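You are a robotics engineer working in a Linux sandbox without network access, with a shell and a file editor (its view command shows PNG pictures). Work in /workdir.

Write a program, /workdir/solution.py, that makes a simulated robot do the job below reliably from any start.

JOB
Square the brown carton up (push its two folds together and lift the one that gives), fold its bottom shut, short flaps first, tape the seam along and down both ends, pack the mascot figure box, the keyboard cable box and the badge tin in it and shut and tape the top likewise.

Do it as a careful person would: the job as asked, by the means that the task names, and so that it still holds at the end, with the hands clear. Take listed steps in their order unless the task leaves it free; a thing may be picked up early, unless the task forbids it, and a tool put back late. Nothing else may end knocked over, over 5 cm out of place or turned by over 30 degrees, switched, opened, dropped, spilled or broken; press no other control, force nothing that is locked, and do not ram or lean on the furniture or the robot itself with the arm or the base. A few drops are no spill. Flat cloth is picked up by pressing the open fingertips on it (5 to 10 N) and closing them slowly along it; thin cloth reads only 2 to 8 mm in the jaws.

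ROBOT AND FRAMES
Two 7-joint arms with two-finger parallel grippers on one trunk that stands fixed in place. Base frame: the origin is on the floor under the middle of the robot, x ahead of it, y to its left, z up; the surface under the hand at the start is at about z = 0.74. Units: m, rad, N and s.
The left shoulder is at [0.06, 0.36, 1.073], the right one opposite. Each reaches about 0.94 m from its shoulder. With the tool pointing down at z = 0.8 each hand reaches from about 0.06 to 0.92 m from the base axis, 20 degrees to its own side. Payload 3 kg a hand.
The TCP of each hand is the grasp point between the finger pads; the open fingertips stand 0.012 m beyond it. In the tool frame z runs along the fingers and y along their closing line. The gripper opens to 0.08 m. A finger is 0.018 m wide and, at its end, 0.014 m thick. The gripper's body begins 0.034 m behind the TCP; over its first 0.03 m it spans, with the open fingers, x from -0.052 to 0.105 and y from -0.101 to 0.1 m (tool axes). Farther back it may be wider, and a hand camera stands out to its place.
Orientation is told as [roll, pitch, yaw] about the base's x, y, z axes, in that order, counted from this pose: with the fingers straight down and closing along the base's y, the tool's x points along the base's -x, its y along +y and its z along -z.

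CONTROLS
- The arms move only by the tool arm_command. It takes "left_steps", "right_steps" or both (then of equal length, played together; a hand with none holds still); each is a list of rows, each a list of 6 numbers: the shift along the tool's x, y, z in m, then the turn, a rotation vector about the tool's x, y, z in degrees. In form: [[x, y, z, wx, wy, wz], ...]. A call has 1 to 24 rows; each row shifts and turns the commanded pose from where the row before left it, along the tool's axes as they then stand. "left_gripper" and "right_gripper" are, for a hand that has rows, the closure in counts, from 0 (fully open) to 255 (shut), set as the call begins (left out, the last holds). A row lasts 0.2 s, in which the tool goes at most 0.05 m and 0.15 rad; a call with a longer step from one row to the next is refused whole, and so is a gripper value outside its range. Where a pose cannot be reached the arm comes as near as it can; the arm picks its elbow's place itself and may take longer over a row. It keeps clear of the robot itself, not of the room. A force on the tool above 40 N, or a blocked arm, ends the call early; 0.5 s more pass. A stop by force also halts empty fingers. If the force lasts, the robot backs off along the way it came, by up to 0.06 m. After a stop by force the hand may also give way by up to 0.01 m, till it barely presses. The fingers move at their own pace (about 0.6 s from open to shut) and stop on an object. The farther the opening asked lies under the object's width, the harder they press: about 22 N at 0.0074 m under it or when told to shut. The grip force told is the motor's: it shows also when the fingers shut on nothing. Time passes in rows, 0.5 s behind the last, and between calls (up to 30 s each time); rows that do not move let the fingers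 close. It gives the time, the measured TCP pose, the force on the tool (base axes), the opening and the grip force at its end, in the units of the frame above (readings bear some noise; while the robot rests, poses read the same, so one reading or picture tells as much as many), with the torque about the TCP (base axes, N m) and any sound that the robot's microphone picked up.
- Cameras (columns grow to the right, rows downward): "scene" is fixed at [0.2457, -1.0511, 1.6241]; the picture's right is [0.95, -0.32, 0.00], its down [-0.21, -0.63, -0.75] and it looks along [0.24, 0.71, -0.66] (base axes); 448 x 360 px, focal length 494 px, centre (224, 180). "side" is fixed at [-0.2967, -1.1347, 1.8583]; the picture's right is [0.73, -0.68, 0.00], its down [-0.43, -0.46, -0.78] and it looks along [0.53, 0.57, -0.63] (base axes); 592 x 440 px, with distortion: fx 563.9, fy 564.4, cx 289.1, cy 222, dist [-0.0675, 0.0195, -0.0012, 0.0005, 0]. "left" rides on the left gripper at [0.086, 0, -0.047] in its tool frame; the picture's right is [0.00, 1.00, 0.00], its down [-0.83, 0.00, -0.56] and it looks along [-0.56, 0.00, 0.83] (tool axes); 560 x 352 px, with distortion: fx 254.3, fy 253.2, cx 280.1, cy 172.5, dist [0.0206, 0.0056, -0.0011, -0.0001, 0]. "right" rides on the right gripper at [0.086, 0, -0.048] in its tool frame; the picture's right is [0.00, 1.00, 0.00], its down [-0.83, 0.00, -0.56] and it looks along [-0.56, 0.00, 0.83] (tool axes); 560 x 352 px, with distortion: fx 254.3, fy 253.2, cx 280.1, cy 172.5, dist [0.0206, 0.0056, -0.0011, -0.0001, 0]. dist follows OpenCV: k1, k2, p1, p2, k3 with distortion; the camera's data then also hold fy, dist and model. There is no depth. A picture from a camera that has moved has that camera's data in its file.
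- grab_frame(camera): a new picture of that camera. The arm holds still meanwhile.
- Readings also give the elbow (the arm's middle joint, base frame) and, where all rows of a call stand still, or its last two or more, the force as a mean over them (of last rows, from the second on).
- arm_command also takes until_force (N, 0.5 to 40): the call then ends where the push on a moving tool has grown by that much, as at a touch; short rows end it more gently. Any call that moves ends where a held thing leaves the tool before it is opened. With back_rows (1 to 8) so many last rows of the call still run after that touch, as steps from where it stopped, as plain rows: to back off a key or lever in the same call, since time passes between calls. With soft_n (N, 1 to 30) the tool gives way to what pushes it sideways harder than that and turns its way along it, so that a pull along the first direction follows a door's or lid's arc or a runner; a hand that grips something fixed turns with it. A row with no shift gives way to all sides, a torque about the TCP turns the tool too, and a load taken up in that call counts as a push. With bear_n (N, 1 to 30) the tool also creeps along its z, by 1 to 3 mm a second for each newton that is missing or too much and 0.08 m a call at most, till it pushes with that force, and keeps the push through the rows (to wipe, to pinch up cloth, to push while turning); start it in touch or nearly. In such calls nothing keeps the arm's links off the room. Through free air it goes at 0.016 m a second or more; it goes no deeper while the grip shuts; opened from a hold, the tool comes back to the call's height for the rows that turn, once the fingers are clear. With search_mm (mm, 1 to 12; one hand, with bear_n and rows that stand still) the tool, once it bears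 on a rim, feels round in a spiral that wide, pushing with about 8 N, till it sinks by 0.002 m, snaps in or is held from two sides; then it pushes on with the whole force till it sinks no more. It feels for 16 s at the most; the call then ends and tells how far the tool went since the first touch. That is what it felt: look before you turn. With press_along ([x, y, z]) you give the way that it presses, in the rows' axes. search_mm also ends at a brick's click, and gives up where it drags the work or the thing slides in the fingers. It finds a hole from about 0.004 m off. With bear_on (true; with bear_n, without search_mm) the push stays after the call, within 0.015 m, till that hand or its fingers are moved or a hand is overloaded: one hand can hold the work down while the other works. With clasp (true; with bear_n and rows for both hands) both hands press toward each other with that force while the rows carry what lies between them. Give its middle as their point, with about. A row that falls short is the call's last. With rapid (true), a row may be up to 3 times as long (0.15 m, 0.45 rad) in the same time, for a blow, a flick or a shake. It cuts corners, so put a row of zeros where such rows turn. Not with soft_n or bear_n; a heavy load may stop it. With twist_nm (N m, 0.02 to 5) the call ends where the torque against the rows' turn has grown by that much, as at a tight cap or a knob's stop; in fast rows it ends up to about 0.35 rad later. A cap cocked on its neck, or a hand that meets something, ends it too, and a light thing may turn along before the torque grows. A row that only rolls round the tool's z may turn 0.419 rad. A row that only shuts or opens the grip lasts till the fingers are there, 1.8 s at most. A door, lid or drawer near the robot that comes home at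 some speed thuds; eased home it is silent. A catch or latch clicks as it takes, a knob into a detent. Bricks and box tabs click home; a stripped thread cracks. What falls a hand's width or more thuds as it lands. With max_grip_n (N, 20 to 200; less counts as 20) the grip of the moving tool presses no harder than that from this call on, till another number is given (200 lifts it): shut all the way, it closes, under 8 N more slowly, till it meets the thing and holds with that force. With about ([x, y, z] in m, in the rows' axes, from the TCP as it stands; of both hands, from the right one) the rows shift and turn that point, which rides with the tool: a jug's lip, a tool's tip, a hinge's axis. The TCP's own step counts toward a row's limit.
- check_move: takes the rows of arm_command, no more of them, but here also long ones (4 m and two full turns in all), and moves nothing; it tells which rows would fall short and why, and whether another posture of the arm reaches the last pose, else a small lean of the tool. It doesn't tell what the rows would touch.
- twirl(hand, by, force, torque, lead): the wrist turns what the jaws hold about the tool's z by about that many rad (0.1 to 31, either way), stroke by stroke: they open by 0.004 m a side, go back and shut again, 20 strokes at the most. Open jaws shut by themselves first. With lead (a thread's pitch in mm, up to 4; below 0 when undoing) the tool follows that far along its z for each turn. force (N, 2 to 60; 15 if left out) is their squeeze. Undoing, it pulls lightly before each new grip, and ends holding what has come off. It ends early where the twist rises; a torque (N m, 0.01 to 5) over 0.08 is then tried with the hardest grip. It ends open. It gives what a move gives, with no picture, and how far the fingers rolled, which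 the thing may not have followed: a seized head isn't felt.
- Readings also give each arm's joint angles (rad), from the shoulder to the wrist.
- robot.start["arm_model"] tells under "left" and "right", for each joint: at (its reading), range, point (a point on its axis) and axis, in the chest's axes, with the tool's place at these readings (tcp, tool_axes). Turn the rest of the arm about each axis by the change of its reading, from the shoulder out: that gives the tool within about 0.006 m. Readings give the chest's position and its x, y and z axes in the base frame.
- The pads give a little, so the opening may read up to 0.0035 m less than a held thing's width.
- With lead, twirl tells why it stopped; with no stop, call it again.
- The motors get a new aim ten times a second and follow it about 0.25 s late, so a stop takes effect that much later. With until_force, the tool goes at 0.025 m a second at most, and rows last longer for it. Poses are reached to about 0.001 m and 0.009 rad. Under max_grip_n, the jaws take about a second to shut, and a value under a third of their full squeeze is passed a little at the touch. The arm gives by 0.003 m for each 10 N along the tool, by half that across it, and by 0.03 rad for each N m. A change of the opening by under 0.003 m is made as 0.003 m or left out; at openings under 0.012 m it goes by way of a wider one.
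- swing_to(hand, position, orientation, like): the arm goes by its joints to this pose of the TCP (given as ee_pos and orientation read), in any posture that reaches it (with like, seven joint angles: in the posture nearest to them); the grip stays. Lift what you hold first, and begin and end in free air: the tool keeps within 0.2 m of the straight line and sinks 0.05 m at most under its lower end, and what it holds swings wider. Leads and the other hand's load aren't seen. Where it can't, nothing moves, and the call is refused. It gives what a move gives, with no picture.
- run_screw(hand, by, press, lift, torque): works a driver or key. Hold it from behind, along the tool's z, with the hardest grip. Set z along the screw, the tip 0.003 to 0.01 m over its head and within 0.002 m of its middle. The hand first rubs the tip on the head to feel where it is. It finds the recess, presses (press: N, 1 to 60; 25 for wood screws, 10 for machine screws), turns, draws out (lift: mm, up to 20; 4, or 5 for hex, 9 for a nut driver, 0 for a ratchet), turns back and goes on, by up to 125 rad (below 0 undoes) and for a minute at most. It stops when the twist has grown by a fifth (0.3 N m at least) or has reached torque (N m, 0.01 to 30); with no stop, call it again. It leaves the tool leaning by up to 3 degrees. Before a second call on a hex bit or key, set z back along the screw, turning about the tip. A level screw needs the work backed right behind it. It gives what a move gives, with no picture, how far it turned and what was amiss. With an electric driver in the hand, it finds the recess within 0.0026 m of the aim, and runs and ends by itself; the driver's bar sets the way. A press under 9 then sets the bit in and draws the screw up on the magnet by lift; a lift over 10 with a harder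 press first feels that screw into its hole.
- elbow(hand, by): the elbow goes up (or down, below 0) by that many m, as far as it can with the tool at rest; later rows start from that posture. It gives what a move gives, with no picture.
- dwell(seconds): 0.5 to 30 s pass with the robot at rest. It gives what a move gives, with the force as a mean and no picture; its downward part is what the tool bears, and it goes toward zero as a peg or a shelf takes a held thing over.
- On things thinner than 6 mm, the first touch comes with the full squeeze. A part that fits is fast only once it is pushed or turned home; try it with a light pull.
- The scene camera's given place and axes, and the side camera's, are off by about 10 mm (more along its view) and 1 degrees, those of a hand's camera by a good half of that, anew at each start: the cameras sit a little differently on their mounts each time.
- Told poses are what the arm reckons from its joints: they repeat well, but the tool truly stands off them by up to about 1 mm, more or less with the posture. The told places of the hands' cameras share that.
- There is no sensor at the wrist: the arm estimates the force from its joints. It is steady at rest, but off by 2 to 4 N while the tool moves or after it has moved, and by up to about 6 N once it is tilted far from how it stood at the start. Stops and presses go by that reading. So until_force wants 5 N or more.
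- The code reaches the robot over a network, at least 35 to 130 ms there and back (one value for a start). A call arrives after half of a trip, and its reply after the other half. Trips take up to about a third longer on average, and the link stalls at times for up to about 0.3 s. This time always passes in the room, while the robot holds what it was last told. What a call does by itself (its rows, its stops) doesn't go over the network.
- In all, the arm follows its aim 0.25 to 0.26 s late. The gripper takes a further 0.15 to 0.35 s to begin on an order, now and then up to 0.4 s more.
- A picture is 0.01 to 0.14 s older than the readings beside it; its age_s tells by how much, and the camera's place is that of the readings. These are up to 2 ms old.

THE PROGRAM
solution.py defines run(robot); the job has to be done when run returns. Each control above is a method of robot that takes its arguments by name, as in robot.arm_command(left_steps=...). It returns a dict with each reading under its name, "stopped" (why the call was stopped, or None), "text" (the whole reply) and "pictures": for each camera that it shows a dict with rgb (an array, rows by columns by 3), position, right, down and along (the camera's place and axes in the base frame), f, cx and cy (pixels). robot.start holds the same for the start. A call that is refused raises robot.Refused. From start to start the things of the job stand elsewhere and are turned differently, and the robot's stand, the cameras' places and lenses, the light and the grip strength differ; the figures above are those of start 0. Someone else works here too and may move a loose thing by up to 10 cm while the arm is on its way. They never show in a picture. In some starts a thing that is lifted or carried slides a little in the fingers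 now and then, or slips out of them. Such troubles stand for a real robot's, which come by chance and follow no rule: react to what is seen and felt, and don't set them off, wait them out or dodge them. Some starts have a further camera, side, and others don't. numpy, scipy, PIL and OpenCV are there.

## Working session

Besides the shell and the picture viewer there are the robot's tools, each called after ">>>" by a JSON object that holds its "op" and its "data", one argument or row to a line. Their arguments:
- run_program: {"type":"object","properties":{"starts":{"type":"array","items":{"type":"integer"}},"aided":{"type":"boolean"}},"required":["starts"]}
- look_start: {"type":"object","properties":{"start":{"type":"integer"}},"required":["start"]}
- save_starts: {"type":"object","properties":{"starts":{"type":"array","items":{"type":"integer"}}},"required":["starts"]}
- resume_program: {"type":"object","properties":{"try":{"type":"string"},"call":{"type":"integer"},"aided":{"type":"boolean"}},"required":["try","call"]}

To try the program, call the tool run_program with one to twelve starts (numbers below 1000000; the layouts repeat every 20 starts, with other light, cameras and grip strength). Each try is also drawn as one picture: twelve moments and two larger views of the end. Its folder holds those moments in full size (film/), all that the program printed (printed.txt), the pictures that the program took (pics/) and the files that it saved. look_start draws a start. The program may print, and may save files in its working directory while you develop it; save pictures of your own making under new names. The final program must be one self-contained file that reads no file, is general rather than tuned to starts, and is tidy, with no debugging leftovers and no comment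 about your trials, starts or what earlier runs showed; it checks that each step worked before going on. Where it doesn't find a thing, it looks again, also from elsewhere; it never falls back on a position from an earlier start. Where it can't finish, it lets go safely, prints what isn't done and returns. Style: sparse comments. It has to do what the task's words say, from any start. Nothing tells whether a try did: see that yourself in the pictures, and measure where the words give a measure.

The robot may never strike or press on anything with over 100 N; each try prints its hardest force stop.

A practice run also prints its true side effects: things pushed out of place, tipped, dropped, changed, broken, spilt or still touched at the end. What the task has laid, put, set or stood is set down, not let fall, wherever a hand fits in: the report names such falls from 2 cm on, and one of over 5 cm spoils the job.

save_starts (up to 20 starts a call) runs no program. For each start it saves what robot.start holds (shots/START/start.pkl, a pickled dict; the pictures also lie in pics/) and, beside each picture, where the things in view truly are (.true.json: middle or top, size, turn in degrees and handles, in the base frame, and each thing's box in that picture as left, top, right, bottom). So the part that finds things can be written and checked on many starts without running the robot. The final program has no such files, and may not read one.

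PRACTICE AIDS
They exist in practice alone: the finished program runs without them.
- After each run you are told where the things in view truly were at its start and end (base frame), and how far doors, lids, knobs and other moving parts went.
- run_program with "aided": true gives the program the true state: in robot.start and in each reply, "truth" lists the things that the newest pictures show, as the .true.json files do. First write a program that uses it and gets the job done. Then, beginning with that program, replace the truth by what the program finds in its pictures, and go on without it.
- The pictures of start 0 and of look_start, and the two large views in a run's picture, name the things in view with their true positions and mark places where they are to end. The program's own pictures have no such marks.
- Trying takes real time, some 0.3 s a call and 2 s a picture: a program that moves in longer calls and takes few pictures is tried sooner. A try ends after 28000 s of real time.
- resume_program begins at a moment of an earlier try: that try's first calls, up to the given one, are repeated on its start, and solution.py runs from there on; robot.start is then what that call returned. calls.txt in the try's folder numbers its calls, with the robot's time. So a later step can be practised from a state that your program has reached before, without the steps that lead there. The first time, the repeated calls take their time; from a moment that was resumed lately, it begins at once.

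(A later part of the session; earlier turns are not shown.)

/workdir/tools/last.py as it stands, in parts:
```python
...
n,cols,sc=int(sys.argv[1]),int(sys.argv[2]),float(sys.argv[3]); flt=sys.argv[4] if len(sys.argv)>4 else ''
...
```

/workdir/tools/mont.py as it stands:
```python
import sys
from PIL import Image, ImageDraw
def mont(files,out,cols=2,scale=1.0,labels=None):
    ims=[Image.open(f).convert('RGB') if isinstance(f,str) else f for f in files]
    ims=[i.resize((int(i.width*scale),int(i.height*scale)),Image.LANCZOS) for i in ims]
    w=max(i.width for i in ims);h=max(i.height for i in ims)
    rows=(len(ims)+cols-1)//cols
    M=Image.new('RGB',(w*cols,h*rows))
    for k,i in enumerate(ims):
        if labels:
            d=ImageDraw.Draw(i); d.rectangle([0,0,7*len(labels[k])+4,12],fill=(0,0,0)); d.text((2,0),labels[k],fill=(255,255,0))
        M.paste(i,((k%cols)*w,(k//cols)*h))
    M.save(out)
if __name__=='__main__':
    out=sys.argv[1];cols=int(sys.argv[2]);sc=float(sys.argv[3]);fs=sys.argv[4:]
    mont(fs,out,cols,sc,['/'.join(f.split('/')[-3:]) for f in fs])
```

```bash
cd /workdir && cat tools/map.py tools/geo.py tools/ba0.py tools/last.py; ls shots; ls runs/047_start0 runs/047_start0/pics; head -c 3000 runs/047_start0/truth.jsonl
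```

```text
import json,glob,numpy as np
from PIL import Image,ImageDraw
def things(s):
    T={}
    for f in glob.glob(f'shots/{s}/pics/*.true.json'):
        d=json.load(open(f))
        for t in (d if isinstance(d,list) else d['things']): T[t['name']]=t
    return T
if __name__=='__main__':
  S=230;W=int(1.4*S);H=int(1.0*S)
  M=Image.new('RGB',(W*4,H*5),'white')
  for s in range(20):
    im=Image.new('RGB',(W,H),'white');d=ImageDraw.Draw(im)
    px=lambda p:((0.6-p[1])*S,(1.05-p[0])*S)
    for x in np.arange(0.1,1.05,0.1): d.line([px((x,0.6)),px((x,-0.8))],fill=(225,225,225)); d.text(px((x,0.6)),f'{x:.1f}',fill='gray')
    for y in np.arange(-0.8,0.61,0.2): d.line([px((0,y)),px((1.05,y))],fill=(225,225,225) if abs(y)>.01 else 'gray')
    T=things(s)
    for n,t in T.items():
        if n.startswith('brown carton') and 'inside' not in n: continue
        if 'inside' in n:
            a=np.radians(t['yaw']);A=np.array([np.cos(a),np.sin(a)]);B=np.array([-A[1],A[0]]);c=np.array(t['top'][:2])+.045*B
            P=[c+u*A+v*B for u,v in((-.105,-.125),(.255,-.125),(.255,.125),(-.105,.125))];col='brown'
        else:
            c=np.array(t.get('centre',t.get('top'))[:2]);sz=t.get('size',[.02,.02]);a=np.radians(t.get('yaw',0));A=np.array([np.cos(a),np.sin(a)]);B=np.array([-A[1],A[0]])
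            P=[c+u*sz[0]/2*A+v*sz[1]/2*B for u,v in((-1,-1),(1,-1),(1,1),(-1,1))]
            col='red' if 'gun' in n else 'blue' if 'leaflet' in n else 'green' if any(k in n for k in('prize','mascot','cable box','tin')) else 'gray'
        d.polygon([px(p) for p in P],outline=col)
    d.text((W-20,2),str(s),fill='black');d.rectangle([0,0,W-1,H-1],outline='black')
    M.paste(im,((s%4)*W,(s//4)*H))
  M.save('v/a.png')
import json, numpy as np, cv2
from PIL import Image, ImageDraw
def load(f):
    c=json.load(open(f.replace('.png','.json'))); c={k:(np.array(v) if isinstance(v,list) else v) for k,v in c.items()}
    c['rgb']=np.array(Image.open(f).convert('RGB')); return c
def proj(c,P):
    P=np.asarray(P,float); d=P-c['position']
    z=d@c['along']; x=d@c['right']/z; y=d@c['down']/z
    if 'dist' in c:
        k1,k2,p1,p2,k3=c['dist']; r2=x*x+y*y; s=1+k1*r2+k2*r2**2+k3*r2**3
        x,y=x*s+2*p1*x*y+p2*(r2+2*x*x), y*s+p1*(r2+2*y*y)+2*p2*x*y
    return np.stack([c['f']*x+c['cx'],c.get('fy',c['f'])*y+c['cy']],-1)
def ortho(c,o,u,v,ur,vr,res=0.0005,grid=0.01):
    us=np.arange(ur[0],ur[1],res); vs=np.arange(vr[1],vr[0],-res)
    U,Vv=np.meshgrid(us,vs); P=o+U[...,None]*u+Vv[...,None]*v
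    m=proj(c,P).astype(np.float32)
    im=Image.fromarray(cv2.remap(c['rgb'],m[...,0],m[...,1],cv2.INTER_CUBIC)); d=ImageDraw.Draw(im,'RGBA')
    if grid:
        for k in range(int(np.ceil(ur[0]/grid)),int(ur[1]/grid)+1):
            x=(k*grid-ur[0])/res; d.line([x,0,x,im.height],fill=(0,255,255,130 if k%5==0 else 45)); 
            if k%2==0: d.text((x+1,0),str(round(k*grid*1000)),fill=(0,0,255))
        for k in range(int(np.ceil(vr[0]/grid)),int(vr[1]/grid)+1):
            y=(vr[1]-k*grid)/res; d.line([0,y,im.width,y],fill=(0,255,255,130 if k%5==0 else 45)); 
            if k%2==0: d.text((0,y),str(round(k*grid*1000)),fill=(0,0,255))
    return im
import sys,glob; sys.path.insert(0,'tools')
from geo import *
from scipy.spatial.transform import Rotation as Rot
from scipy.optimize import least_squares
np.set_printoptions(precision=4,suppress=True,linewidth=160)
def K(c): return np.array([[c['f'],0,c['cx']],[0,c['fy'],c['cy']],[0,0,1]])
def axes(c): return Rot.from_matrix(np.column_stack([c['right'],c['down'],c['along']])).as_matrix()
def calib(cs,verbose=True):
    sift=cv2.SIFT_create(contrastThreshold=0.015); F=[]
    for c in cs:
        g=cv2.cvtColor(c['rgb'],cv2.COLOR_RGB2GRAY); m=np.full(g.shape,255,np.uint8); m[260:,:215]=0; m[260:,375:]=0
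        k,d=sift.detectAndCompute(g,m); p=np.array([q.pt for q in k])
        n=cv2.undistortPoints(p[:,None]+0.25,K(c),c['dist'])[:,0]; F.append((np.c_[n,np.ones(len(n))],d))
    M=[]
    for i in range(len(cs)):
        for j in range(i):
            mm=[a for a,b in cv2.BFMatcher().knnMatch(F[i][1],F[j][1],k=2) if a.distance<.75*b.distance]
            for a in mm: M.append((i,j,F[i][0][a.queryIdx],F[j][0][a.trainIdx]))
    I=np.array([m[0] for m in M]);J=np.array([m[1] for m in M]);A=np.array([m[2] for m in M]);B=np.array([m[3] for m in M])
    Rs=np.array([axes(c) for c in cs]);Ps=np.array([c['position'] for c in cs])
    def res(x):
        R=Rs@Rot.from_rotvec(x[:3]).as_matrix(); P=Ps+Rs@x[3:6]
        a=np.einsum('nij,nj->ni',R[I],A);b=np.einsum('nij,nj->ni',R[J],B);t=P[I]-P[J]
        t=t/np.linalg.norm(t,axis=1)[:,None]
        na=np.cross(t,a);nb=np.cross(t,b)
        return 254*np.sum(na*b,1)/np.sqrt(np.sum(na*na,1)+np.sum(nb*nb,1))
    x=np.zeros(6)
    for s in (3,1,.5):
        x=least_squares(lambda x:np.r_[res(x),x[:3]/.02,x[3:]/.01],x,loss='cauchy',f_scale=s,x_scale=.01).x
    r=res(x); ok=abs(r)<1.5
    if verbose: print(len(r),ok.sum(),r[ok].std(),np.degrees(x[:3]),x[3:]*1000,[(i,j,int((ok&(I==i)&(J==j)).sum())) for i in range(len(cs)) for j in range(i) if (ok&(I==i)&(J==j)).sum()>5])
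    return x
def fix(c,x):
    c=dict(c);R=axes(c);c['position']=c['position']+R@x[3:6];R=R@Rot.from_rotvec(x[:3]).as_matrix()
    c['right'],c['down'],c['along']=R.T;return c
if __name__=='__main__':
    from mont import mont
    d='runs/002_start0/pics/'
    cs={k:load(d+f'{k:03d}_right.png') for k in (0,3,5,8,10,12,15,17,20)}
    x=calib(list(cs.values())); np.save('v/x0.npy',x)
    cs={k:fix(c,x) for k,c in cs.items()}
    a=np.radians(10); u=np.array([np.cos(a),np.sin(a),0]); v=np.array([-np.sin(a),np.cos(a),0])
    ims=[ortho(cs[10],np.array([.535,-.525,.795]),u,v,(-.17,.17),(-.08,.08),0.0004),
    ortho(cs[15],np.array([.535,-.525,.784]),u,v,(-.17,.17),(-.08,.08),0.0004)]
    for k in (10,12,17,20): ims.append(ortho(cs[k],np.array([.535,-.525,.795]),u,v,(.04,.176),(-.07,-0.006),0.00016))
    mont(ims,'v/a.png',2)
import sys,glob,os; sys.path.insert(0,'tools')
from mont import mont
from PIL import Image
# last.py n cols scale [filter] [run]
n,cols,sc=int(sys.argv[1]),int(sys.argv[2]),float(sys.argv[3]); flt=sys.argv[4] if len(sys.argv)>4 else ''
run=sorted(glob.glob('runs/'+(sys.argv[5] if len(sys.argv)>5 else '')+'*'))[-1]
fs=sorted(f for f in glob.glob(run+'/pics/*.png') if flt in os.path.basename(f))[-n:]
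ims=[Image.open(f).convert('RGB').rotate(180) if ('left' in f or 'right' in f) else Image.open(f).convert('RGB') for f in fs]
mont(ims,'v/a.png',cols,sc,[f.split('/')[-1] for f in fs])
0
1
10
11
12
13
14
15
16
17
18
19
2
3
4
5
6
7
8
9
runs/047_start0:
calls.txt
film
film.png
pics
printed.txt
solution.py
truth.jsonl

runs/047_start0/pics:
000_left.json
000_left.png
000_right.json
000_right.png
000_scene.json
000_scene.png
000_side.json
000_side.png
003_left.json
003_left.png
004_right.json
004_right.png
007_left.json
007_left.png
008_right.json
008_right.png
010_left.json
010_left.png
011_right.json
011_right.png
013_left.json
013_left.png
014_right.json
014_right.png
017_left.json
017_left.png
018_right.json
018_right.png
{"t": null, "things": [{"name": "brown carton", "centre": [0.515, -0.175, 0.742], "size": [0.21, 0.101, 0.004], "yaw": -90.0, "tilt": 0, "foot_top_z": [0.74, 0.743]}, {"name": "mascot figure box", "centre": [0.445, 0.007, 0.767], "size": [0.11, 0.052, 0.042], "yaw": 174.0, "tilt": 0, "foot_top_z": [0.746, 0.788]}, {"name": "brown carton inside", "top": [0.47, -0.175, 0.818], "size": [0.198, 0.138], "yaw": -90.0}, {"name": "keyboard cable box", "centre": [0.461, 0.1, 0.762], "size": [0.1, 0.05, 0.032], "yaw": 170.0, "tilt": 0, "foot_top_z": [0.746, 0.778]}, {"name": "badge tin", "centre": [0.477, 0.194, 0.761], "size": [0.054, 0.054, 0.03], "yaw": 170.0, "tilt": 0, "foot_top_z": [0.746, 0.776]}, {"name": "brown carton back bottom flap", "centre": [0.426, -0.325, 0.751], "handles": [[0.397, -0.359, 0.751]], "moves": "turns", "axis": [0.0, -1.0, 0.0], "pivot": [0.464, -0.325, 0.751], "now": 0.0, "shut_open": [90.0, 0.0]}, {"name": "brown carton right bottom flap", "centre": [0.43, -0.355, 0.744], "handles": [[0.4, -0.331, 0.744]], "moves": "turns", "axis":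 [0.0, 1.0, -0.03], "pivot": [0.468, -0.355, 0.744], "now": -0.0, "shut_open": [90.0, 0.0]}, {"name": "prize board", "centre": [0.461, 0.1, 0.743], "size": [0.15, 0.3, 0.006], "yaw": 170.0, "tilt": 0, "foot_top_z": [0.74, 0.746]}, {"name": "brown carton back wall", "centre": [0.515, -0.325, 0.751], "moves": "turns", "axis": [-1.0, 0.0, 0.0], "pivot": [0.515, -0.43, 0.749], "now": 178.0, "shut_open": [90.0, 0.0]}, {"name": "brown carton right wall", "centre": [0.515, -0.355, 0.744], "moves": "turns", "axis": [-1.0, 0.0, 0.0], "pivot": [0.515, -0.28, 0.743], "now": 2.0, "shut_open": [90.0, 0.0]}, {"name": "red tape gun", "centre": [0.535, -0.525, 0.769], "size": [0.307, 0.125, 0.058], "yaw": 10.0, "tilt": 0, "foot_top_z": [0.74, 0.798], "handles": [[0.446, -0.558, 0.769]]}, {"name": "brown carton back top flap", "centre": [0.604, -0.325, 0.751], "handles": [[0.634, -0.325, 0.751]], "moves": "turns", "axis": [0.0, 1.0, 0.0], "pivot": [0.566, -0.325, 0.751], "now": 0.0, "shut_open": [90.0, 0.0]}]}
{"t": null, "things": [{"name": "brown carton", "centre": [0.515, -0.175, 0.742], "size": [0.21, 0.101, 0.004], "yaw": -90.0, "tilt": 0, "foot_top_z": [0.74, 0.743]}, {"name": "mascot figure box", "centre": [0.445, 0.007, 0.767], "size": [0.11, 0.052, 0.042], "yaw": 174.0, "tilt": 0, "foot_top_z": [0.746, 0.788]}, {"name": "brown carton inside", "top": [0.47, -0.175, 0.818], "size": [0.198, 0.138], "yaw": -90.0}, {"name": "keyboard cable box", "centre": [0.461, 0.1, 0.762], "size": [0.1, 0.05, 0.032], "yaw": 170.0, "tilt": 0, "foot_top_z": [0.746, 0.778]}, {"name": "badge tin", "centre": [0.477, 0.194, 0.761], "size": [0.054, 0.054, 0.03], "yaw": 170.0, "tilt": 0, "foot_top_z": [0.746, 0.776]}, {"name": "brown carton back bottom flap", "centre": [0.426, -0.325, 0.751], "handles": [[0.397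, -0.359, 0.751]], "moves": "turns", "axis": [0.0, -1.0, 0.0], "pivot": [0.464, -0.325, 0.751], "now": 0.0, "shut_open": [90
```

```bash
cd /workdir && python3 tools/last.py 10 4 0.6 "t.png" 047_start1 && python3 - <<'E'
import json
for s in range(4):
    T={}
    for l in open(f'/workdir/runs/047_start{s}/truth.jsonl'):
        for t in json.loads(l)['things'] or []: T[t['name']]=t
    print(s,[ (n,t.get('centre'),t.get('size'),t.get('yaw')) for n,t in T.items() if 'leaf' in n or 'shirt' in n.lower()])
    if s==0: print(list(T))
E
```

```text
0 [('purple t-shirt', [0.763, -0.711, 0.784], None, None)]
['brown carton', 'mascot figure box', 'brown carton inside', 'keyboard cable box', 'badge tin', 'brown carton back bottom flap', 'brown carton right bottom flap', 'prize board', 'brown carton back wall', 'brown carton right wall', 'red tape gun', 'brown carton back top flap', 'brown carton front bottom flap', 'brown carton left wall', 'brown carton left bottom flap', 'brown carton front top flap', 'purple lead', 'blue lead', 'purple plug', 'brown carton right top flap', 'purple t-shirt', 'blue plug']
1 [('purple t-shirt', [0.813, -0.612, 0.784], None, None)]
2 [('purple t-shirt', [0.663, -0.611, 0.784], None, None)]
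3 [('purple t-shirt', [0.763, -0.661, 0.784], None, None)]
```

View /workdir/v/a.png

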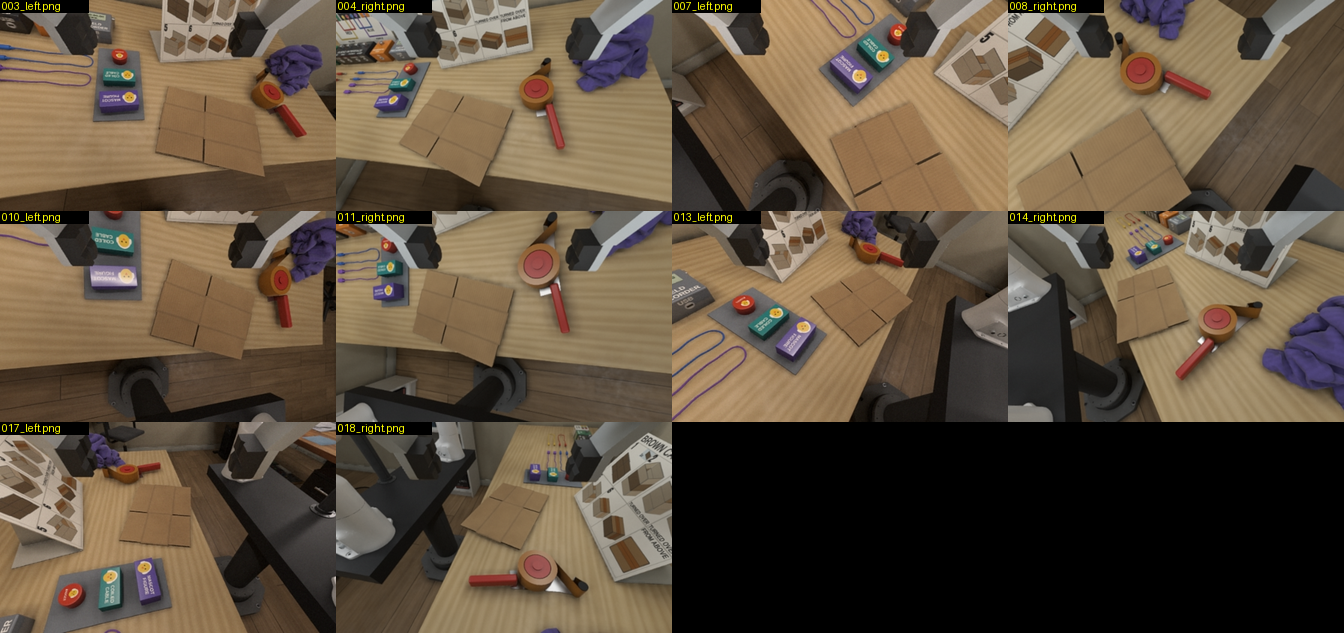

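>>> {"op": "run_program", "data": {
  "starts": [4,5,6,7,8,9,10,11],
  "aided": true
}}

```text
start 4: the program ran to its end; ended at 12 s after 16 calls; force stops 0; side effects: none; picture: runs/048_start4/film.png
truly, at the start (base frame, m): brown carton middle [0.409, -0.116, 0.742], turned -87.0 degrees; mascot figure box middle [0.512, 0.142, 0.767], turned -83.0 degrees; brown carton inside top [0.364, -0.118, 0.818], turned -87.0 degrees; keyboard cable box middle [0.417, 0.137, 0.762], turned -87.0 degrees; badge tin middle [0.323, 0.131, 0.761], turned -87.0 degrees; carton leaflet middle [0.754, -0.21, 0.873], turned -92.0 degrees; brown carton back top flap middle [0.506, -0.26, 0.751], turned to 0.0 degrees (shut 90.0, open 0.0); brown carton front top flap middle [0.497, -0.11, 0.742], turned to 0.0 degrees (shut 90.0, open 0.0); purple lead middle [0.555, 0.345, 0.743]; field recorder middle [0.78, 0.235, 0.77], turned -90.0 degrees; brown carton back wall middle [0.418, -0.265, 0.751], turned to 178.0 degrees (shut 90.0, open 0.0); brown carton left top flap middle [0.492, -0.08, 0.748], turned to 0.0 degrees (shut 90.0, open 0.0); blue lead middle [0.634, 0.345, 0.743]; prize board middle [0.417, 0.137, 0.743], turned -87.0 degrees; brown carton right wall middle [0.419, -0.295, 0.744], turned to 2.0 degrees (shut 90.0, open 0.0); red tape gun middle [0.43, -0.448, 0.769], turned 7.0 degrees
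truly, at the end (base frame, m): brown carton middle [0.409, -0.116, 0.742], turned -87.0 degrees; mascot figure box middle [0.512, 0.142, 0.767], turned -83.0 degrees; brown carton inside top [0.364, -0.118, 0.818], turned -87.0 degrees; keyboard cable box middle [0.417, 0.137, 0.762], turned -87.0 degrees; badge tin middle [0.323, 0.131, 0.761], turned -87.0 degrees; purple t-shirt middle [0.663, -0.661, 0.784], its own corners (two of the hem, then the upper outer ends) [[0.655, -0.568, 0.743], [0.681, -0.672, 0.742], [0.534, -0.581, 0.752], [0.722, -0.593, 0.741]], the middle of its top edge [0.631, -0.772, 0.745], 12% lying open; purple lead middle [0.555, 0.345, 0.743]; red tape gun middle [0.43, -0.448, 0.769], turned 7.0 degrees; blue lead middle [0.634, 0.345, 0.743]; field recorder middle [0.78, 0.235, 0.77], turned -90.0 degrees; headphone amp middle [0.78, 0.365, 0.777], turned -90.0 degrees; purple plug middle [0.576, 0.485, 0.745], turned 0.0 degrees; blue plug middle [0.614, 0.495, 0.747], turned 0.0 degrees; purple plug middle [0.534, 0.485, 0.745], turned 0.0 degrees; blue plug middle [0.656, 0.495, 0.747], turned 0.0 degrees
truly, parts that move: brown carton back top flap turns from 90 (shut) to 0 (open) degrees: 0 at the start, 0 to 0 on the way, 0 at the end; brown carton front top flap turns from 90 (shut) to 0 (open) degrees: 0 at the start, 0 to 0 on the way, 0 at the end; brown carton back wall turns from 90 (shut) to 0 (open) degrees: 178 at the start, 178 to 178 on the way, 178 at the end; brown carton left top flap turns from 90 (shut) to 0 (open) degrees: 0 at the start, 0 to 0 on the way, 0 at the end; brown carton right wall turns from 90 (shut) to 0 (open) degrees: 2 at the start, 2 to 2 on the way, 2 at the end; brown carton right bottom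 flap turns from 90 (shut) to 0 (open) degrees: -0 at the start, -0 to -0 on the way, -0 at the end; brown carton back bottom flap turns from 90 (shut) to 0 (open) degrees: 0 at the start, 0 to 0 on the way, 0 at the end; brown carton left wall turns from 90 (shut) to 0 (open) degrees: 2 at the start, 2 to 2 on the way, 2 at the end

start 5: the program ran to its end; ended at 11 s after 16 calls; force stops 0; side effects: none; picture: runs/048_start5/film.png
truly, at the start (base frame, m): brown carton middle [0.443, -0.136, 0.742], turned -101.0 degrees; mascot figure box middle [0.405, 0.078, 0.767], turned -158.0 degrees; brown carton inside top [0.399, -0.127, 0.818], turned -101.0 degrees; keyboard cable box middle [0.376, 0.168, 0.762], turned -162.0 degrees; badge tin middle [0.347, 0.259, 0.761], turned -162.0 degrees; brown carton back top flap middle [0.502, -0.3, 0.751], turned to 0.0 degrees (shut 90.0, open 0.0); purple lead middle [0.555, 0.345, 0.743]; brown carton back wall middle [0.414, -0.283, 0.751], turned to 178.0 degrees (shut 90.0, open 0.0); blue lead middle [0.634, 0.345, 0.743]; brown carton front top flap middle [0.53, -0.153, 0.742], turned to 0.0 degrees (shut 90.0, open 0.0); brown carton left top flap middle [0.532, -0.122, 0.748], turned to 0.0 degrees (shut 90.0, open 0.0); brown carton right wall middle [0.409, -0.313, 0.744], turned to 2.0 degrees (shut 90.0, open 0.0); brown carton left wall middle [0.448, -0.106, 0.748], turned to 2.0 degrees (shut 90.0, open 0.0); field recorder middle [0.78, 0.235, 0.77], turned -90.0 degrees; carton leaflet middle [0.765, -0.214, 0.873], turned -87.0 degrees; brown carton back bottom flap middle [0.327, -0.266, 0.751], turned to 0.0 degrees (shut 90.0, open 0.0)
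truly, at the end (base frame, m): brown carton middle [0.443, -0.136, 0.742], turned -101.0 degrees; mascot figure box middle [0.405, 0.078, 0.767], turned -158.0 degrees; brown carton inside top [0.399, -0.127, 0.818], turned -101.0 degrees; keyboard cable box middle [0.376, 0.168, 0.762], turned -162.0 degrees; badge tin middle [0.347, 0.259, 0.761], turned -162.0 degrees; red tape gun middle [0.47, -0.485, 0.769], turned 4.0 degrees; purple t-shirt middle [0.663, -0.661, 0.784], its own corners (two of the hem, then the upper outer ends) [[0.655, -0.568, 0.743], [0.681, -0.672, 0.742], [0.534, -0.581, 0.752], [0.722, -0.593, 0.741]], the middle of its top edge [0.631, -0.772, 0.745], 12% lying open; purple lead middle [0.555, 0.345, 0.743]; blue lead middle [0.634, 0.345, 0.743]; field recorder middle [0.78, 0.235, 0.77], turned -90.0 degrees; headphone amp middle [0.78, 0.365, 0.777], turned -90.0 degrees; purple plug middle [0.576, 0.485, 0.745], turned 0.0 degrees; blue plug middle [0.614, 0.495, 0.747], turned 0.0 degrees; purple plug middle [0.534, 0.485, 0.745], turned 0.0 degrees
truly, parts that move: brown carton back top flap turns from 90 (shut) to 0 (open) degrees: 0 at the start, 0 to 0 on the way, 0 at the end; brown carton back wall turns from 90 (shut) to 0 (open) degrees: 178 at the start, 178 to 178 on the way, 178 at the end; brown carton front top flap turns from 90 (shut) to 0 (open) degrees: 0 at the start, 0 to 0 on the way, 0 at the end; brown carton left top flap turns from 90 (shut) to 0 (open) degrees: 0 at the start, 0 to 0 on the way, 0 at the end; brown carton right wall turns from 90 (shut) to 0 (open) degrees: 2 at the start, 2 to 2 on the way, 2 at the end; brown carton left wall turns from 90 (shut) to 0 (open) degrees: 2 at the start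, 2 to 2 on the way, 2 at the end; brown carton back bottom flap turns from 90 (shut) to 0 (open) degrees: 0 at the start, 0 to 0 on the way, 0 at the end; brown carton right bottom flap turns from 90 (shut) to 0 (open) degrees: -0 at the start, -0 to -0 on the way, -0 at the end

start 6: the program ran to its end; ended at 14 s after 16 calls; force stops 0; side effects: none; picture: runs/048_start6/film.png
truly, at the start (base frame, m): brown carton middle [0.564, -0.187, 0.742], turned -114.0 degrees; mascot figure box middle [0.735, 0.062, 0.767], turned -90.0 degrees; brown carton inside top [0.523, -0.169, 0.818], turned -114.0 degrees; keyboard cable box middle [0.64, 0.068, 0.762], turned -94.0 degrees; badge tin middle [0.545, 0.075, 0.761], turned -94.0 degrees; brown carton back wall middle [0.502, -0.323, 0.751], turned to 178.0 degrees (shut 90.0, open 0.0); brown carton back bottom flap middle [0.421, -0.287, 0.751], turned to 0.0 degrees (shut 90.0, open 0.0); prize board middle [0.64, 0.068, 0.743], turned -94.0 degrees; brown carton right wall middle [0.489, -0.351, 0.744], turned to 2.0 degrees (shut 90.0, open 0.0); brown carton left wall middle [0.576, -0.159, 0.748], turned to 2.0 degrees (shut 90.0, open 0.0); brown carton back top flap middle [0.583, -0.36, 0.751], turned to 0.0 degrees (shut 90.0, open 0.0); brown carton right bottom flap middle [0.412, -0.316, 0.744], turned to -0.0 degrees (shut 90.0, open 0.0); brown carton front bottom flap middle [0.483, -0.15, 0.742], turned to 0.0 degrees (shut 90.0, open 0.0); brown carton left bottom flap middle [0.499, -0.124, 0.748], turned to 0.0 degrees (shut 90.0, open 0.0); brown carton right top flap middle [0.567, -0.386, 0.744], turned to -0.0 degrees (shut 90.0, open 0.0); brown carton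 front top flap middle [0.645, -0.223, 0.742], turned to 0.0 degrees (shut 90.0, open 0.0)
truly, at the end (base frame, m): brown carton middle [0.564, -0.187, 0.742], turned -114.0 degrees; mascot figure box middle [0.735, 0.062, 0.767], turned -90.0 degrees; brown carton inside top [0.523, -0.169, 0.818], turned -114.0 degrees; keyboard cable box middle [0.64, 0.068, 0.762], turned -94.0 degrees; badge tin middle [0.545, 0.075, 0.761], turned -94.0 degrees; red tape gun middle [0.609, -0.524, 0.769], turned 9.0 degrees; purple lead middle [0.705, 0.295, 0.743]; brown carton right top flap middle [0.567, -0.386, 0.744], turned to -0.0 degrees (shut 90.0, open 0.0); brown carton back top flap middle [0.583, -0.36, 0.751], turned to 0.0 degrees (shut 90.0, open 0.0); purple plug middle [0.684, 0.435, 0.745], turned 0.0 degrees; brown carton right wall middle [0.489, -0.351, 0.744], turned to 2.0 degrees (shut 90.0, open 0.0); purple plug middle [0.726, 0.435, 0.745], turned 0.0 degrees; blue lead middle [0.784, 0.295, 0.743]
truly, parts that move: brown carton back wall turns from 90 (shut) to 0 (open) degrees: 178 at the start, 178 to 178 on the way, 178 at the end; brown carton back bottom flap turns from 90 (shut) to 0 (open) degrees: 0 at the start, 0 to 0 on the way, 0 at the end; brown carton right wall turns from 90 (shut) to 0 (open) degrees: 2 at the start, 2 to 2 on the way, 2 at the end; brown carton left wall turns from 90 (shut) to 0 (open) degrees: 2 at the start, 2 to 2 on the way, 2 at the end; brown carton back top flap turns from 90 (shut) to 0 (open) degrees: 0 at the start, 0 to 0 on the way, 0 at the end; brown carton right bottom flap turns from 90 (shut) to 0 (open) degrees: -0 at the start, -0 to -0 on the way, -0 at the end; brown carton front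 bottom flap turns from 90 (shut) to 0 (open) degrees: 0 at the start, 0 to 0 on the way, 0 at the end; brown carton left bottom flap turns from 90 (shut) to 0 (open) degrees: 0 at the start, 0 to 0 on the way, 0 at the end

start 7: the program ran to its end; ended at 13 s after 16 calls; force stops 0; side effects: none; picture: runs/048_start7/film.png
truly, at the start (base frame, m): brown carton middle [0.511, -0.201, 0.742], turned -78.0 degrees; mascot figure box middle [0.583, 0.029, 0.767], turned -90.0 degrees; brown carton inside top [0.467, -0.21, 0.818], turned -78.0 degrees; keyboard cable box middle [0.488, 0.036, 0.762], turned -94.0 degrees; badge tin middle [0.394, 0.043, 0.761], turned -94.0 degrees; brown carton back wall middle [0.543, -0.347, 0.751], turned to 178.0 degrees (shut 90.0, open 0.0); brown carton back bottom flap middle [0.456, -0.366, 0.751], turned to 0.0 degrees (shut 90.0, open 0.0); brown carton right bottom flap middle [0.467, -0.395, 0.744], turned to -0.0 degrees (shut 90.0, open 0.0); red tape gun middle [0.525, -0.541, 0.769], turned 18.0 degrees; brown carton back top flap middle [0.63, -0.328, 0.751], turned to 0.0 degrees (shut 90.0, open 0.0); brown carton right top flap middle [0.633, -0.358, 0.744], turned to -0.0 degrees (shut 90.0, open 0.0); purple lead middle [0.605, 0.245, 0.743]; blue lead middle [0.684, 0.245, 0.743]; brown carton front bottom flap middle [0.424, -0.22, 0.742], turned to 0.1 degrees (shut 90.0, open 0.0); prize board middle [0.488, 0.036, 0.743], turned -94.0 degrees; brown carton left bottom flap middle [0.421, -0.19, 0.748], turned to 0.0 degrees (shut 90.0, open 0.0)
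truly, at the end (base frame, m): brown carton middle [0.511, -0.201, 0.742], turned -78.0 degrees; mascot figure box middle [0.583, 0.029, 0.767], turned -90.0 degrees; brown carton inside top [0.467, -0.21, 0.818], turned -78.0 degrees; keyboard cable box middle [0.488, 0.036, 0.762], turned -94.0 degrees; badge tin middle [0.394, 0.043, 0.761], turned -94.0 degrees; red tape gun middle [0.525, -0.541, 0.769], turned 18.0 degrees; purple lead middle [0.605, 0.245, 0.743]; purple plug middle [0.584, 0.385, 0.745], turned 0.0 degrees; purple plug middle [0.626, 0.385, 0.745], turned 0.0 degrees; blue lead middle [0.684, 0.245, 0.743]; blue plug middle [0.664, 0.395, 0.747], turned 0.0 degrees; blue plug middle [0.706, 0.395, 0.747], turned 0.0 degrees; brown carton right wall middle [0.55, -0.377, 0.744], turned to 2.0 degrees (shut 90.0, open 0.0); brown carton back wall middle [0.543, -0.347, 0.751], turned to 178.0 degrees (shut 90.0, open 0.0); brown carton right bottom flap middle [0.467, -0.395, 0.744], turned to -0.0 degrees (shut 90.0, open 0.0); brown carton right top flap middle [0.633, -0.358, 0.744], turned to -0.0 degrees (shut 90.0, open 0.0)
truly, parts that move: brown carton back wall turns from 90 (shut) to 0 (open) degrees: 178 at the start, 178 to 178 on the way, 178 at the end; brown carton back bottom flap turns from 90 (shut) to 0 (open) degrees: 0 at the start, 0 to 0 on the way, 0 at the end; brown carton right bottom flap turns from 90 (shut) to 0 (open) degrees: -0 at the start, -0 to -0 on the way, -0 at the end; brown carton back top flap turns from 90 (shut) to 0 (open) degrees: 0 at the start, 0 to 0 on the way, 0 at the end; brown carton right top flap turns from 90 (shut) to 0 (open) degrees: -0 at the start, -0 to -0 on the way, -0 at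 the end; brown carton front bottom flap turns from 90 (shut) to 0 (open) degrees: 0.1 at the start, 0.1 to 0.1 on the way, 0.1 at the end; brown carton left bottom flap turns from 90 (shut) to 0 (open) degrees: 0 at the start, 0 to 0 on the way, 0 at the end; brown carton left wall turns from 90 (shut) to 0 (open) degrees: 2 at the start, 2 to 2 on the way, 2 at the end

start 8: the program ran to its end; ended at 14 s after 16 calls; force stops 0; side effects: none; picture: runs/048_start8/film.png
truly, at the start (base frame, m): mascot figure box middle [0.667, 0.139, 0.767], turned -80.0 degrees; brown carton inside top [0.367, -0.13, 0.818], turned -76.0 degrees; keyboard cable box middle [0.573, 0.13, 0.762], turned -84.0 degrees; badge tin middle [0.478, 0.12, 0.761], turned -84.0 degrees; prize board middle [0.573, 0.13, 0.743], turned -84.0 degrees; brown carton back top flap middle [0.533, -0.243, 0.751], turned to 0.0 degrees (shut 90.0, open 0.0); brown carton back wall middle [0.447, -0.264, 0.751], turned to 178.0 degrees (shut 90.0, open 0.0); brown carton left top flap middle [0.485, -0.069, 0.748], turned to 0.0 degrees (shut 90.0, open 0.0); purple lead middle [0.605, 0.345, 0.743]; brown carton front top flap middle [0.496, -0.097, 0.742], turned to 0.0 degrees (shut 90.0, open 0.0); brown carton back bottom flap middle [0.361, -0.286, 0.751], turned to 0.0 degrees (shut 90.0, open 0.0); brown carton right bottom flap middle [0.372, -0.314, 0.744], turned to -0.0 degrees (shut 90.0, open 0.0); brown carton left wall middle [0.403, -0.09, 0.748], turned to 2.0 degrees (shut 90.0, open 0.0); blue lead middle [0.684, 0.345, 0.743]; red tape gun middle [0.513, -0.494, 0.769], turned 0.0 degrees; carton leaflet middle [0.805, -0.258, 0.873], turned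 -87.0 degrees
truly, at the end (base frame, m): brown carton middle [0.41, -0.119, 0.742], turned -76.0 degrees; mascot figure box middle [0.667, 0.139, 0.767], turned -80.0 degrees; brown carton inside top [0.367, -0.13, 0.818], turned -76.0 degrees; keyboard cable box middle [0.573, 0.13, 0.762], turned -84.0 degrees; badge tin middle [0.478, 0.12, 0.761], turned -84.0 degrees; red tape gun middle [0.513, -0.494, 0.769], turned 0.0 degrees; purple t-shirt middle [0.713, -0.661, 0.784], its own corners (two of the hem, then the upper outer ends) [[0.705, -0.568, 0.743], [0.731, -0.672, 0.742], [0.584, -0.581, 0.752], [0.772, -0.593, 0.741]], the middle of its top edge [0.681, -0.772, 0.745], 12% lying open; purple lead middle [0.605, 0.345, 0.743]; blue lead middle [0.684, 0.345, 0.743]; prize board middle [0.573, 0.13, 0.743], turned -84.0 degrees; purple plug middle [0.584, 0.485, 0.745], turned 0.0 degrees; purple plug middle [0.626, 0.485, 0.745], turned 0.0 degrees
truly, parts that move: brown carton back top flap turns from 90 (shut) to 0 (open) degrees: 0 at the start, 0 to 0 on the way, 0 at the end; brown carton back wall turns from 90 (shut) to 0 (open) degrees: 178 at the start, 178 to 178 on the way, 178 at the end; brown carton left top flap turns from 90 (shut) to 0 (open) degrees: 0 at the start, 0 to 0 on the way, 0 at the end; brown carton front top flap turns from 90 (shut) to 0 (open) degrees: 0 at the start, 0 to 0 on the way, 0 at the end; brown carton back bottom flap turns from 90 (shut) to 0 (open) degrees: 0 at the start, 0 to 0 on the way, 0 at the end; brown carton right bottom flap turns from 90 (shut) to 0 (open) degrees: -0 at the start, -0 to -0 on the way, -0 at the end; brown carton left wall turns from 90 (shut) to 0 (open) degrees: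 2 at the start, 2 to 2 on the way, 2 at the end; brown carton front bottom flap turns from 90 (shut) to 0 (open) degrees: 0 at the start, 0 to 0 on the way, 0 at the end

start 9: the program ran to its end; ended at 14 s after 16 calls; force stops 0; side effects: none; picture: runs/048_start9/film.png
truly, at the start (base frame, m): brown carton middle [0.448, -0.184, 0.742], turned -105.0 degrees; mascot figure box middle [0.589, 0.063, 0.767], turned -87.0 degrees; brown carton inside top [0.405, -0.173, 0.818], turned -105.0 degrees; keyboard cable box middle [0.494, 0.065, 0.762], turned -91.0 degrees; badge tin middle [0.399, 0.067, 0.761], turned -91.0 degrees; red tape gun middle [0.526, -0.525, 0.769], turned 4.0 degrees; prize board middle [0.494, 0.065, 0.743], turned -91.0 degrees; brown carton back top flap middle [0.497, -0.351, 0.751], turned to 0.0 degrees (shut 90.0, open 0.0); brown carton right top flap middle [0.485, -0.379, 0.744], turned to -0.0 degrees (shut 90.0, open 0.0); brown carton right wall middle [0.403, -0.358, 0.744], turned to 2.0 degrees (shut 90.0, open 0.0); brown carton back wall middle [0.411, -0.329, 0.751], turned to 178.0 degrees (shut 90.0, open 0.0); brown carton front top flap middle [0.534, -0.206, 0.742], turned to 0.0 degrees (shut 90.0, open 0.0); brown carton left wall middle [0.456, -0.155, 0.748], turned to 2.0 degrees (shut 90.0, open 0.0); brown carton left bottom flap middle [0.374, -0.133, 0.748], turned to 0.0 degrees (shut 90.0, open 0.0); brown carton right bottom flap middle [0.321, -0.337, 0.744], turned to -0.0 degrees (shut 90.0, open 0.0); brown carton back bottom flap middle [0.325, -0.307, 0.751], turned to 0.0 degrees (shut 90.0, open 0.0)
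truly, at the end (base frame, m): brown carton middle [0.448, -0.184, 0.742], turned -105.0 degrees; mascot figure box middle [0.589, 0.063, 0.767], turned -87.0 degrees; brown carton inside top [0.405, -0.173, 0.818], turned -105.0 degrees; keyboard cable box middle [0.494, 0.065, 0.762], turned -91.0 degrees; badge tin middle [0.399, 0.067, 0.761], turned -91.0 degrees; red tape gun middle [0.526, -0.525, 0.769], turned 4.0 degrees; purple lead middle [0.605, 0.295, 0.743]; blue lead middle [0.684, 0.295, 0.743]; purple t-shirt middle [0.713, -0.711, 0.784], its own corners (two of the hem, then the upper outer ends) [[0.705, -0.618, 0.743], [0.731, -0.722, 0.742], [0.584, -0.631, 0.752], [0.772, -0.643, 0.741]], the middle of its top edge [0.681, -0.822, 0.745], 12% lying open; purple plug middle [0.584, 0.435, 0.745], turned 0.0 degrees; purple plug middle [0.626, 0.435, 0.745], turned 0.0 degrees; blue plug middle [0.664, 0.445, 0.747], turned 0.0 degrees; brown carton right top flap middle [0.485, -0.379, 0.744], turned to -0.0 degrees (shut 90.0, open 0.0); brown carton back top flap middle [0.497, -0.351, 0.751], turned to 0.0 degrees (shut 90.0, open 0.0); blue plug middle [0.706, 0.445, 0.747], turned 0.0 degrees; headphone amp middle [0.83, 0.315, 0.777], turned -90.0 degrees
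truly, parts that move: brown carton back top flap turns from 90 (shut) to 0 (open) degrees: 0 at the start, 0 to 0 on the way, 0 at the end; brown carton right top flap turns from 90 (shut) to 0 (open) degrees: -0 at the start, -0 to -0 on the way, -0 at the end; brown carton right wall turns from 90 (shut) to 0 (open) degrees: 2 at the start, 2 to 2 on the way, 2 at the end; brown carton back wall turns from 90 (shut) to 0 (open) degrees: 178 at the start, 178 to 178 on the way, 178 at the end; brown carton front top flap turns from 90 (shut) to 0 (open) degrees: 0 at the start, 0 to 0 on the way, 0 at the end; brown carton left wall turns from 90 (shut) to 0 (open) degrees: 2 at the start, 2 to 2 on the way, 2 at the end; brown carton left bottom flap turns from 90 (shut) to 0 (open) degrees: 0 at the start, 0 to 0 on the way, 0 at the end; brown carton right bottom flap turns from 90 (shut) to 0 (open) degrees: -0 at the start, -0 to -0 on the way, -0 at the end

start 10: the program ran to its end; ended at 14 s after 16 calls; force stops 0; side effects: none; picture: runs/048_start10/film.png
truly, at the start (base frame, m): brown carton middle [0.499, -0.027, 0.742], turned -104.0 degrees; mascot figure box middle [0.472, 0.374, 0.767], turned 16.0 degrees; brown carton inside top [0.456, -0.016, 0.818], turned -104.0 degrees; keyboard cable box middle [0.493, 0.281, 0.762], turned 12.0 degrees; badge tin middle [0.513, 0.188, 0.761], turned 12.0 degrees; brown carton back wall middle [0.463, -0.173, 0.751], turned to 178.0 degrees (shut 90.0, open 0.0); brown carton back top flap middle [0.549, -0.194, 0.751], turned to 0.0 degrees (shut 90.0, open 0.0); brown carton right wall middle [0.456, -0.202, 0.744], turned to 2.0 degrees (shut 90.0, open 0.0); brown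 carton right top flap middle [0.538, -0.222, 0.744], turned to -0.0 degrees (shut 90.0, open 0.0); brown carton back bottom flap middle [0.377, -0.151, 0.751], turned to 0.0 degrees (shut 90.0, open 0.0); brown carton front top flap middle [0.585, -0.048, 0.742], turned to 0.0 degrees (shut 90.0, open 0.0); brown carton left wall middle [0.506, 0.002, 0.748], turned to 2.0 degrees (shut 90.0, open 0.0); brown carton left top flap middle [0.589, -0.018, 0.748], turned to 0.0 degrees (shut 90.0, open 0.0); brown carton right bottom flap middle [0.373, -0.182, 0.744], turned to -0.0 degrees (shut 90.0, open 0.0); brown carton front bottom flap middle [0.413, -0.006, 0.742], turned to 0.0 degrees (shut 90.0, open 0.0); prize board middle [0.493, 0.281, 0.743], turned 12.0 degrees
truly, at the end (base frame, m): brown carton middle [0.499, -0.027, 0.742], turned -104.0 degrees; mascot figure box middle [0.472, 0.374, 0.767], turned 16.0 degrees; brown carton inside top [0.456, -0.016, 0.818], turned -104.0 degrees; keyboard cable box middle [0.493, 0.281, 0.762], turned 12.0 degrees; badge tin middle [0.513, 0.188, 0.761], turned 12.0 degrees; purple t-shirt middle [0.763, -0.562, 0.784], its own corners (two of the hem, then the upper outer ends) [[0.755, -0.468, 0.743], [0.781, -0.572, 0.742], [0.634, -0.481, 0.752], [0.822, -0.493, 0.741]], the middle of its top edge [0.731, -0.672, 0.745], 12% lying open; red tape gun middle [0.56, -0.375, 0.769], turned 10.0 degrees; prize board middle [0.493, 0.281, 0.743], turned 12.0 degrees; purple lead middle [0.655, 0.445, 0.743]
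truly, parts that move: brown carton back wall turns from 90 (shut) to 0 (open) degrees: 178 at the start, 178 to 178 on the way, 178 at the end; brown carton back top flap turns from 90 (shut) to 0 (open) degrees: 0 at the start, 0 to 0 on the way, 0 at the end; brown carton right wall turns from 90 (shut) to 0 (open) degrees: 2 at the start, 2 to 2 on the way, 2 at the end; brown carton right top flap turns from 90 (shut) to 0 (open) degrees: -0 at the start, -0 to -0 on the way, -0 at the end; brown carton back bottom flap turns from 90 (shut) to 0 (open) degrees: 0 at the start, 0 to 0 on the way, 0 at the end; brown carton front top flap turns from 90 (shut) to 0 (open) degrees: 0 at the start, 0 to 0 on the way, 0 at the end; brown carton left wall turns from 90 (shut) to 0 (open) degrees: 2 at the start, 2 to 2 on the way, 2 at the end; brown carton left top flap turns from 90 (shut) to 0 (open) degrees: 0 at the start, 0 to 0 on the way, 0 at the end

start 11: the program ran to its end; ended at 12 s after 16 calls; force stops 0; side effects: none; picture: runs/048_start11/film.png
truly, at the start (base frame, m): brown carton middle [0.544, -0.069, 0.742], turned -32.0 degrees; mascot figure box middle [0.696, 0.164, 0.767], turned -92.0 degrees; brown carton inside top [0.52, -0.107, 0.818], turned -32.0 degrees; keyboard cable box middle [0.602, 0.173, 0.762], turned -96.0 degrees; badge tin middle [0.507, 0.182, 0.761], turned -96.0 degrees; prize board middle [0.602, 0.173, 0.743], turned -96.0 degrees; brown carton back bottom flap middle [0.623, -0.225, 0.751], turned to 0.0 degrees (shut 90.0, open 0.0); red tape gun middle [0.566, -0.414, 0.769], turned 11.0 degrees; brown carton right bottom flap middle [0.651, -0.237, 0.744], turned to -0.0 degrees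 (shut 90.0, open 0.0); brown carton back wall middle [0.671, -0.149, 0.751], turned to 178.0 degrees (shut 90.0, open 0.0); brown carton front bottom flap middle [0.497, -0.145, 0.742], turned to 0.0 degrees (shut 90.0, open 0.0); brown carton left bottom flap middle [0.473, -0.125, 0.748], turned to 0.0 degrees (shut 90.0, open 0.0); purple lead middle [0.705, 0.395, 0.743]; brown carton left top flap middle [0.564, 0.018, 0.748], turned to 0.0 degrees (shut 90.0, open 0.0); brown carton left wall middle [0.519, -0.053, 0.748], turned to 2.0 degrees (shut 90.0, open 0.0); brown carton back top flap middle [0.718, -0.074, 0.751], turned to 0.0 degrees (shut 90.0, open 0.0)
truly, at the end (base frame, m): mascot figure box middle [0.696, 0.164, 0.767], turned -92.0 degrees; brown carton inside top [0.52, -0.107, 0.818], turned -32.0 degrees; keyboard cable box middle [0.602, 0.173, 0.762], turned -96.0 degrees; badge tin middle [0.507, 0.182, 0.761], turned -96.0 degrees; red tape gun middle [0.566, -0.414, 0.769], turned 11.0 degrees; prize board middle [0.602, 0.173, 0.743], turned -96.0 degrees; purple lead middle [0.705, 0.395, 0.743]; purple t-shirt middle [0.813, -0.611, 0.784], its own corners (two of the hem, then the upper outer ends) [[0.805, -0.518, 0.743], [0.831, -0.622, 0.742], [0.684, -0.531, 0.752], [0.872, -0.543, 0.741]], the middle of its top edge [0.781, -0.722, 0.745], 12% lying open
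truly, parts that move: brown carton back bottom flap turns from 90 (shut) to 0 (open) degrees: 0 at the start, 0 to 0 on the way, 0 at the end; brown carton right bottom flap turns from 90 (shut) to 0 (open) degrees: -0 at the start, -0 to -0 on the way, -0 at the end; brown carton back wall turns from 90 (shut) to 0 (open) degrees: 178 at the start, 178 to 178 on the way, 178 at the end; brown carton front bottom flap turns from 90 (shut) to 0 (open) degrees: 0 at the start, 0 to 0 on the way, 0 at the end; brown carton left bottom flap turns from 90 (shut) to 0 (open) degrees: 0 at the start, 0 to 0 on the way, 0 at the end; brown carton left top flap turns from 90 (shut) to 0 (open) degrees: 0 at the start, 0 to 0 on the way, 0 at the end; brown carton left wall turns from 90 (shut) to 0 (open) degrees: 2 at the start, 2 to 2 on the way, 2 at the end; brown carton back top flap turns from 90 (shut) to 0 (open) degrees: 0 at the start, 0 to 0 on the way, 0 at the end
```

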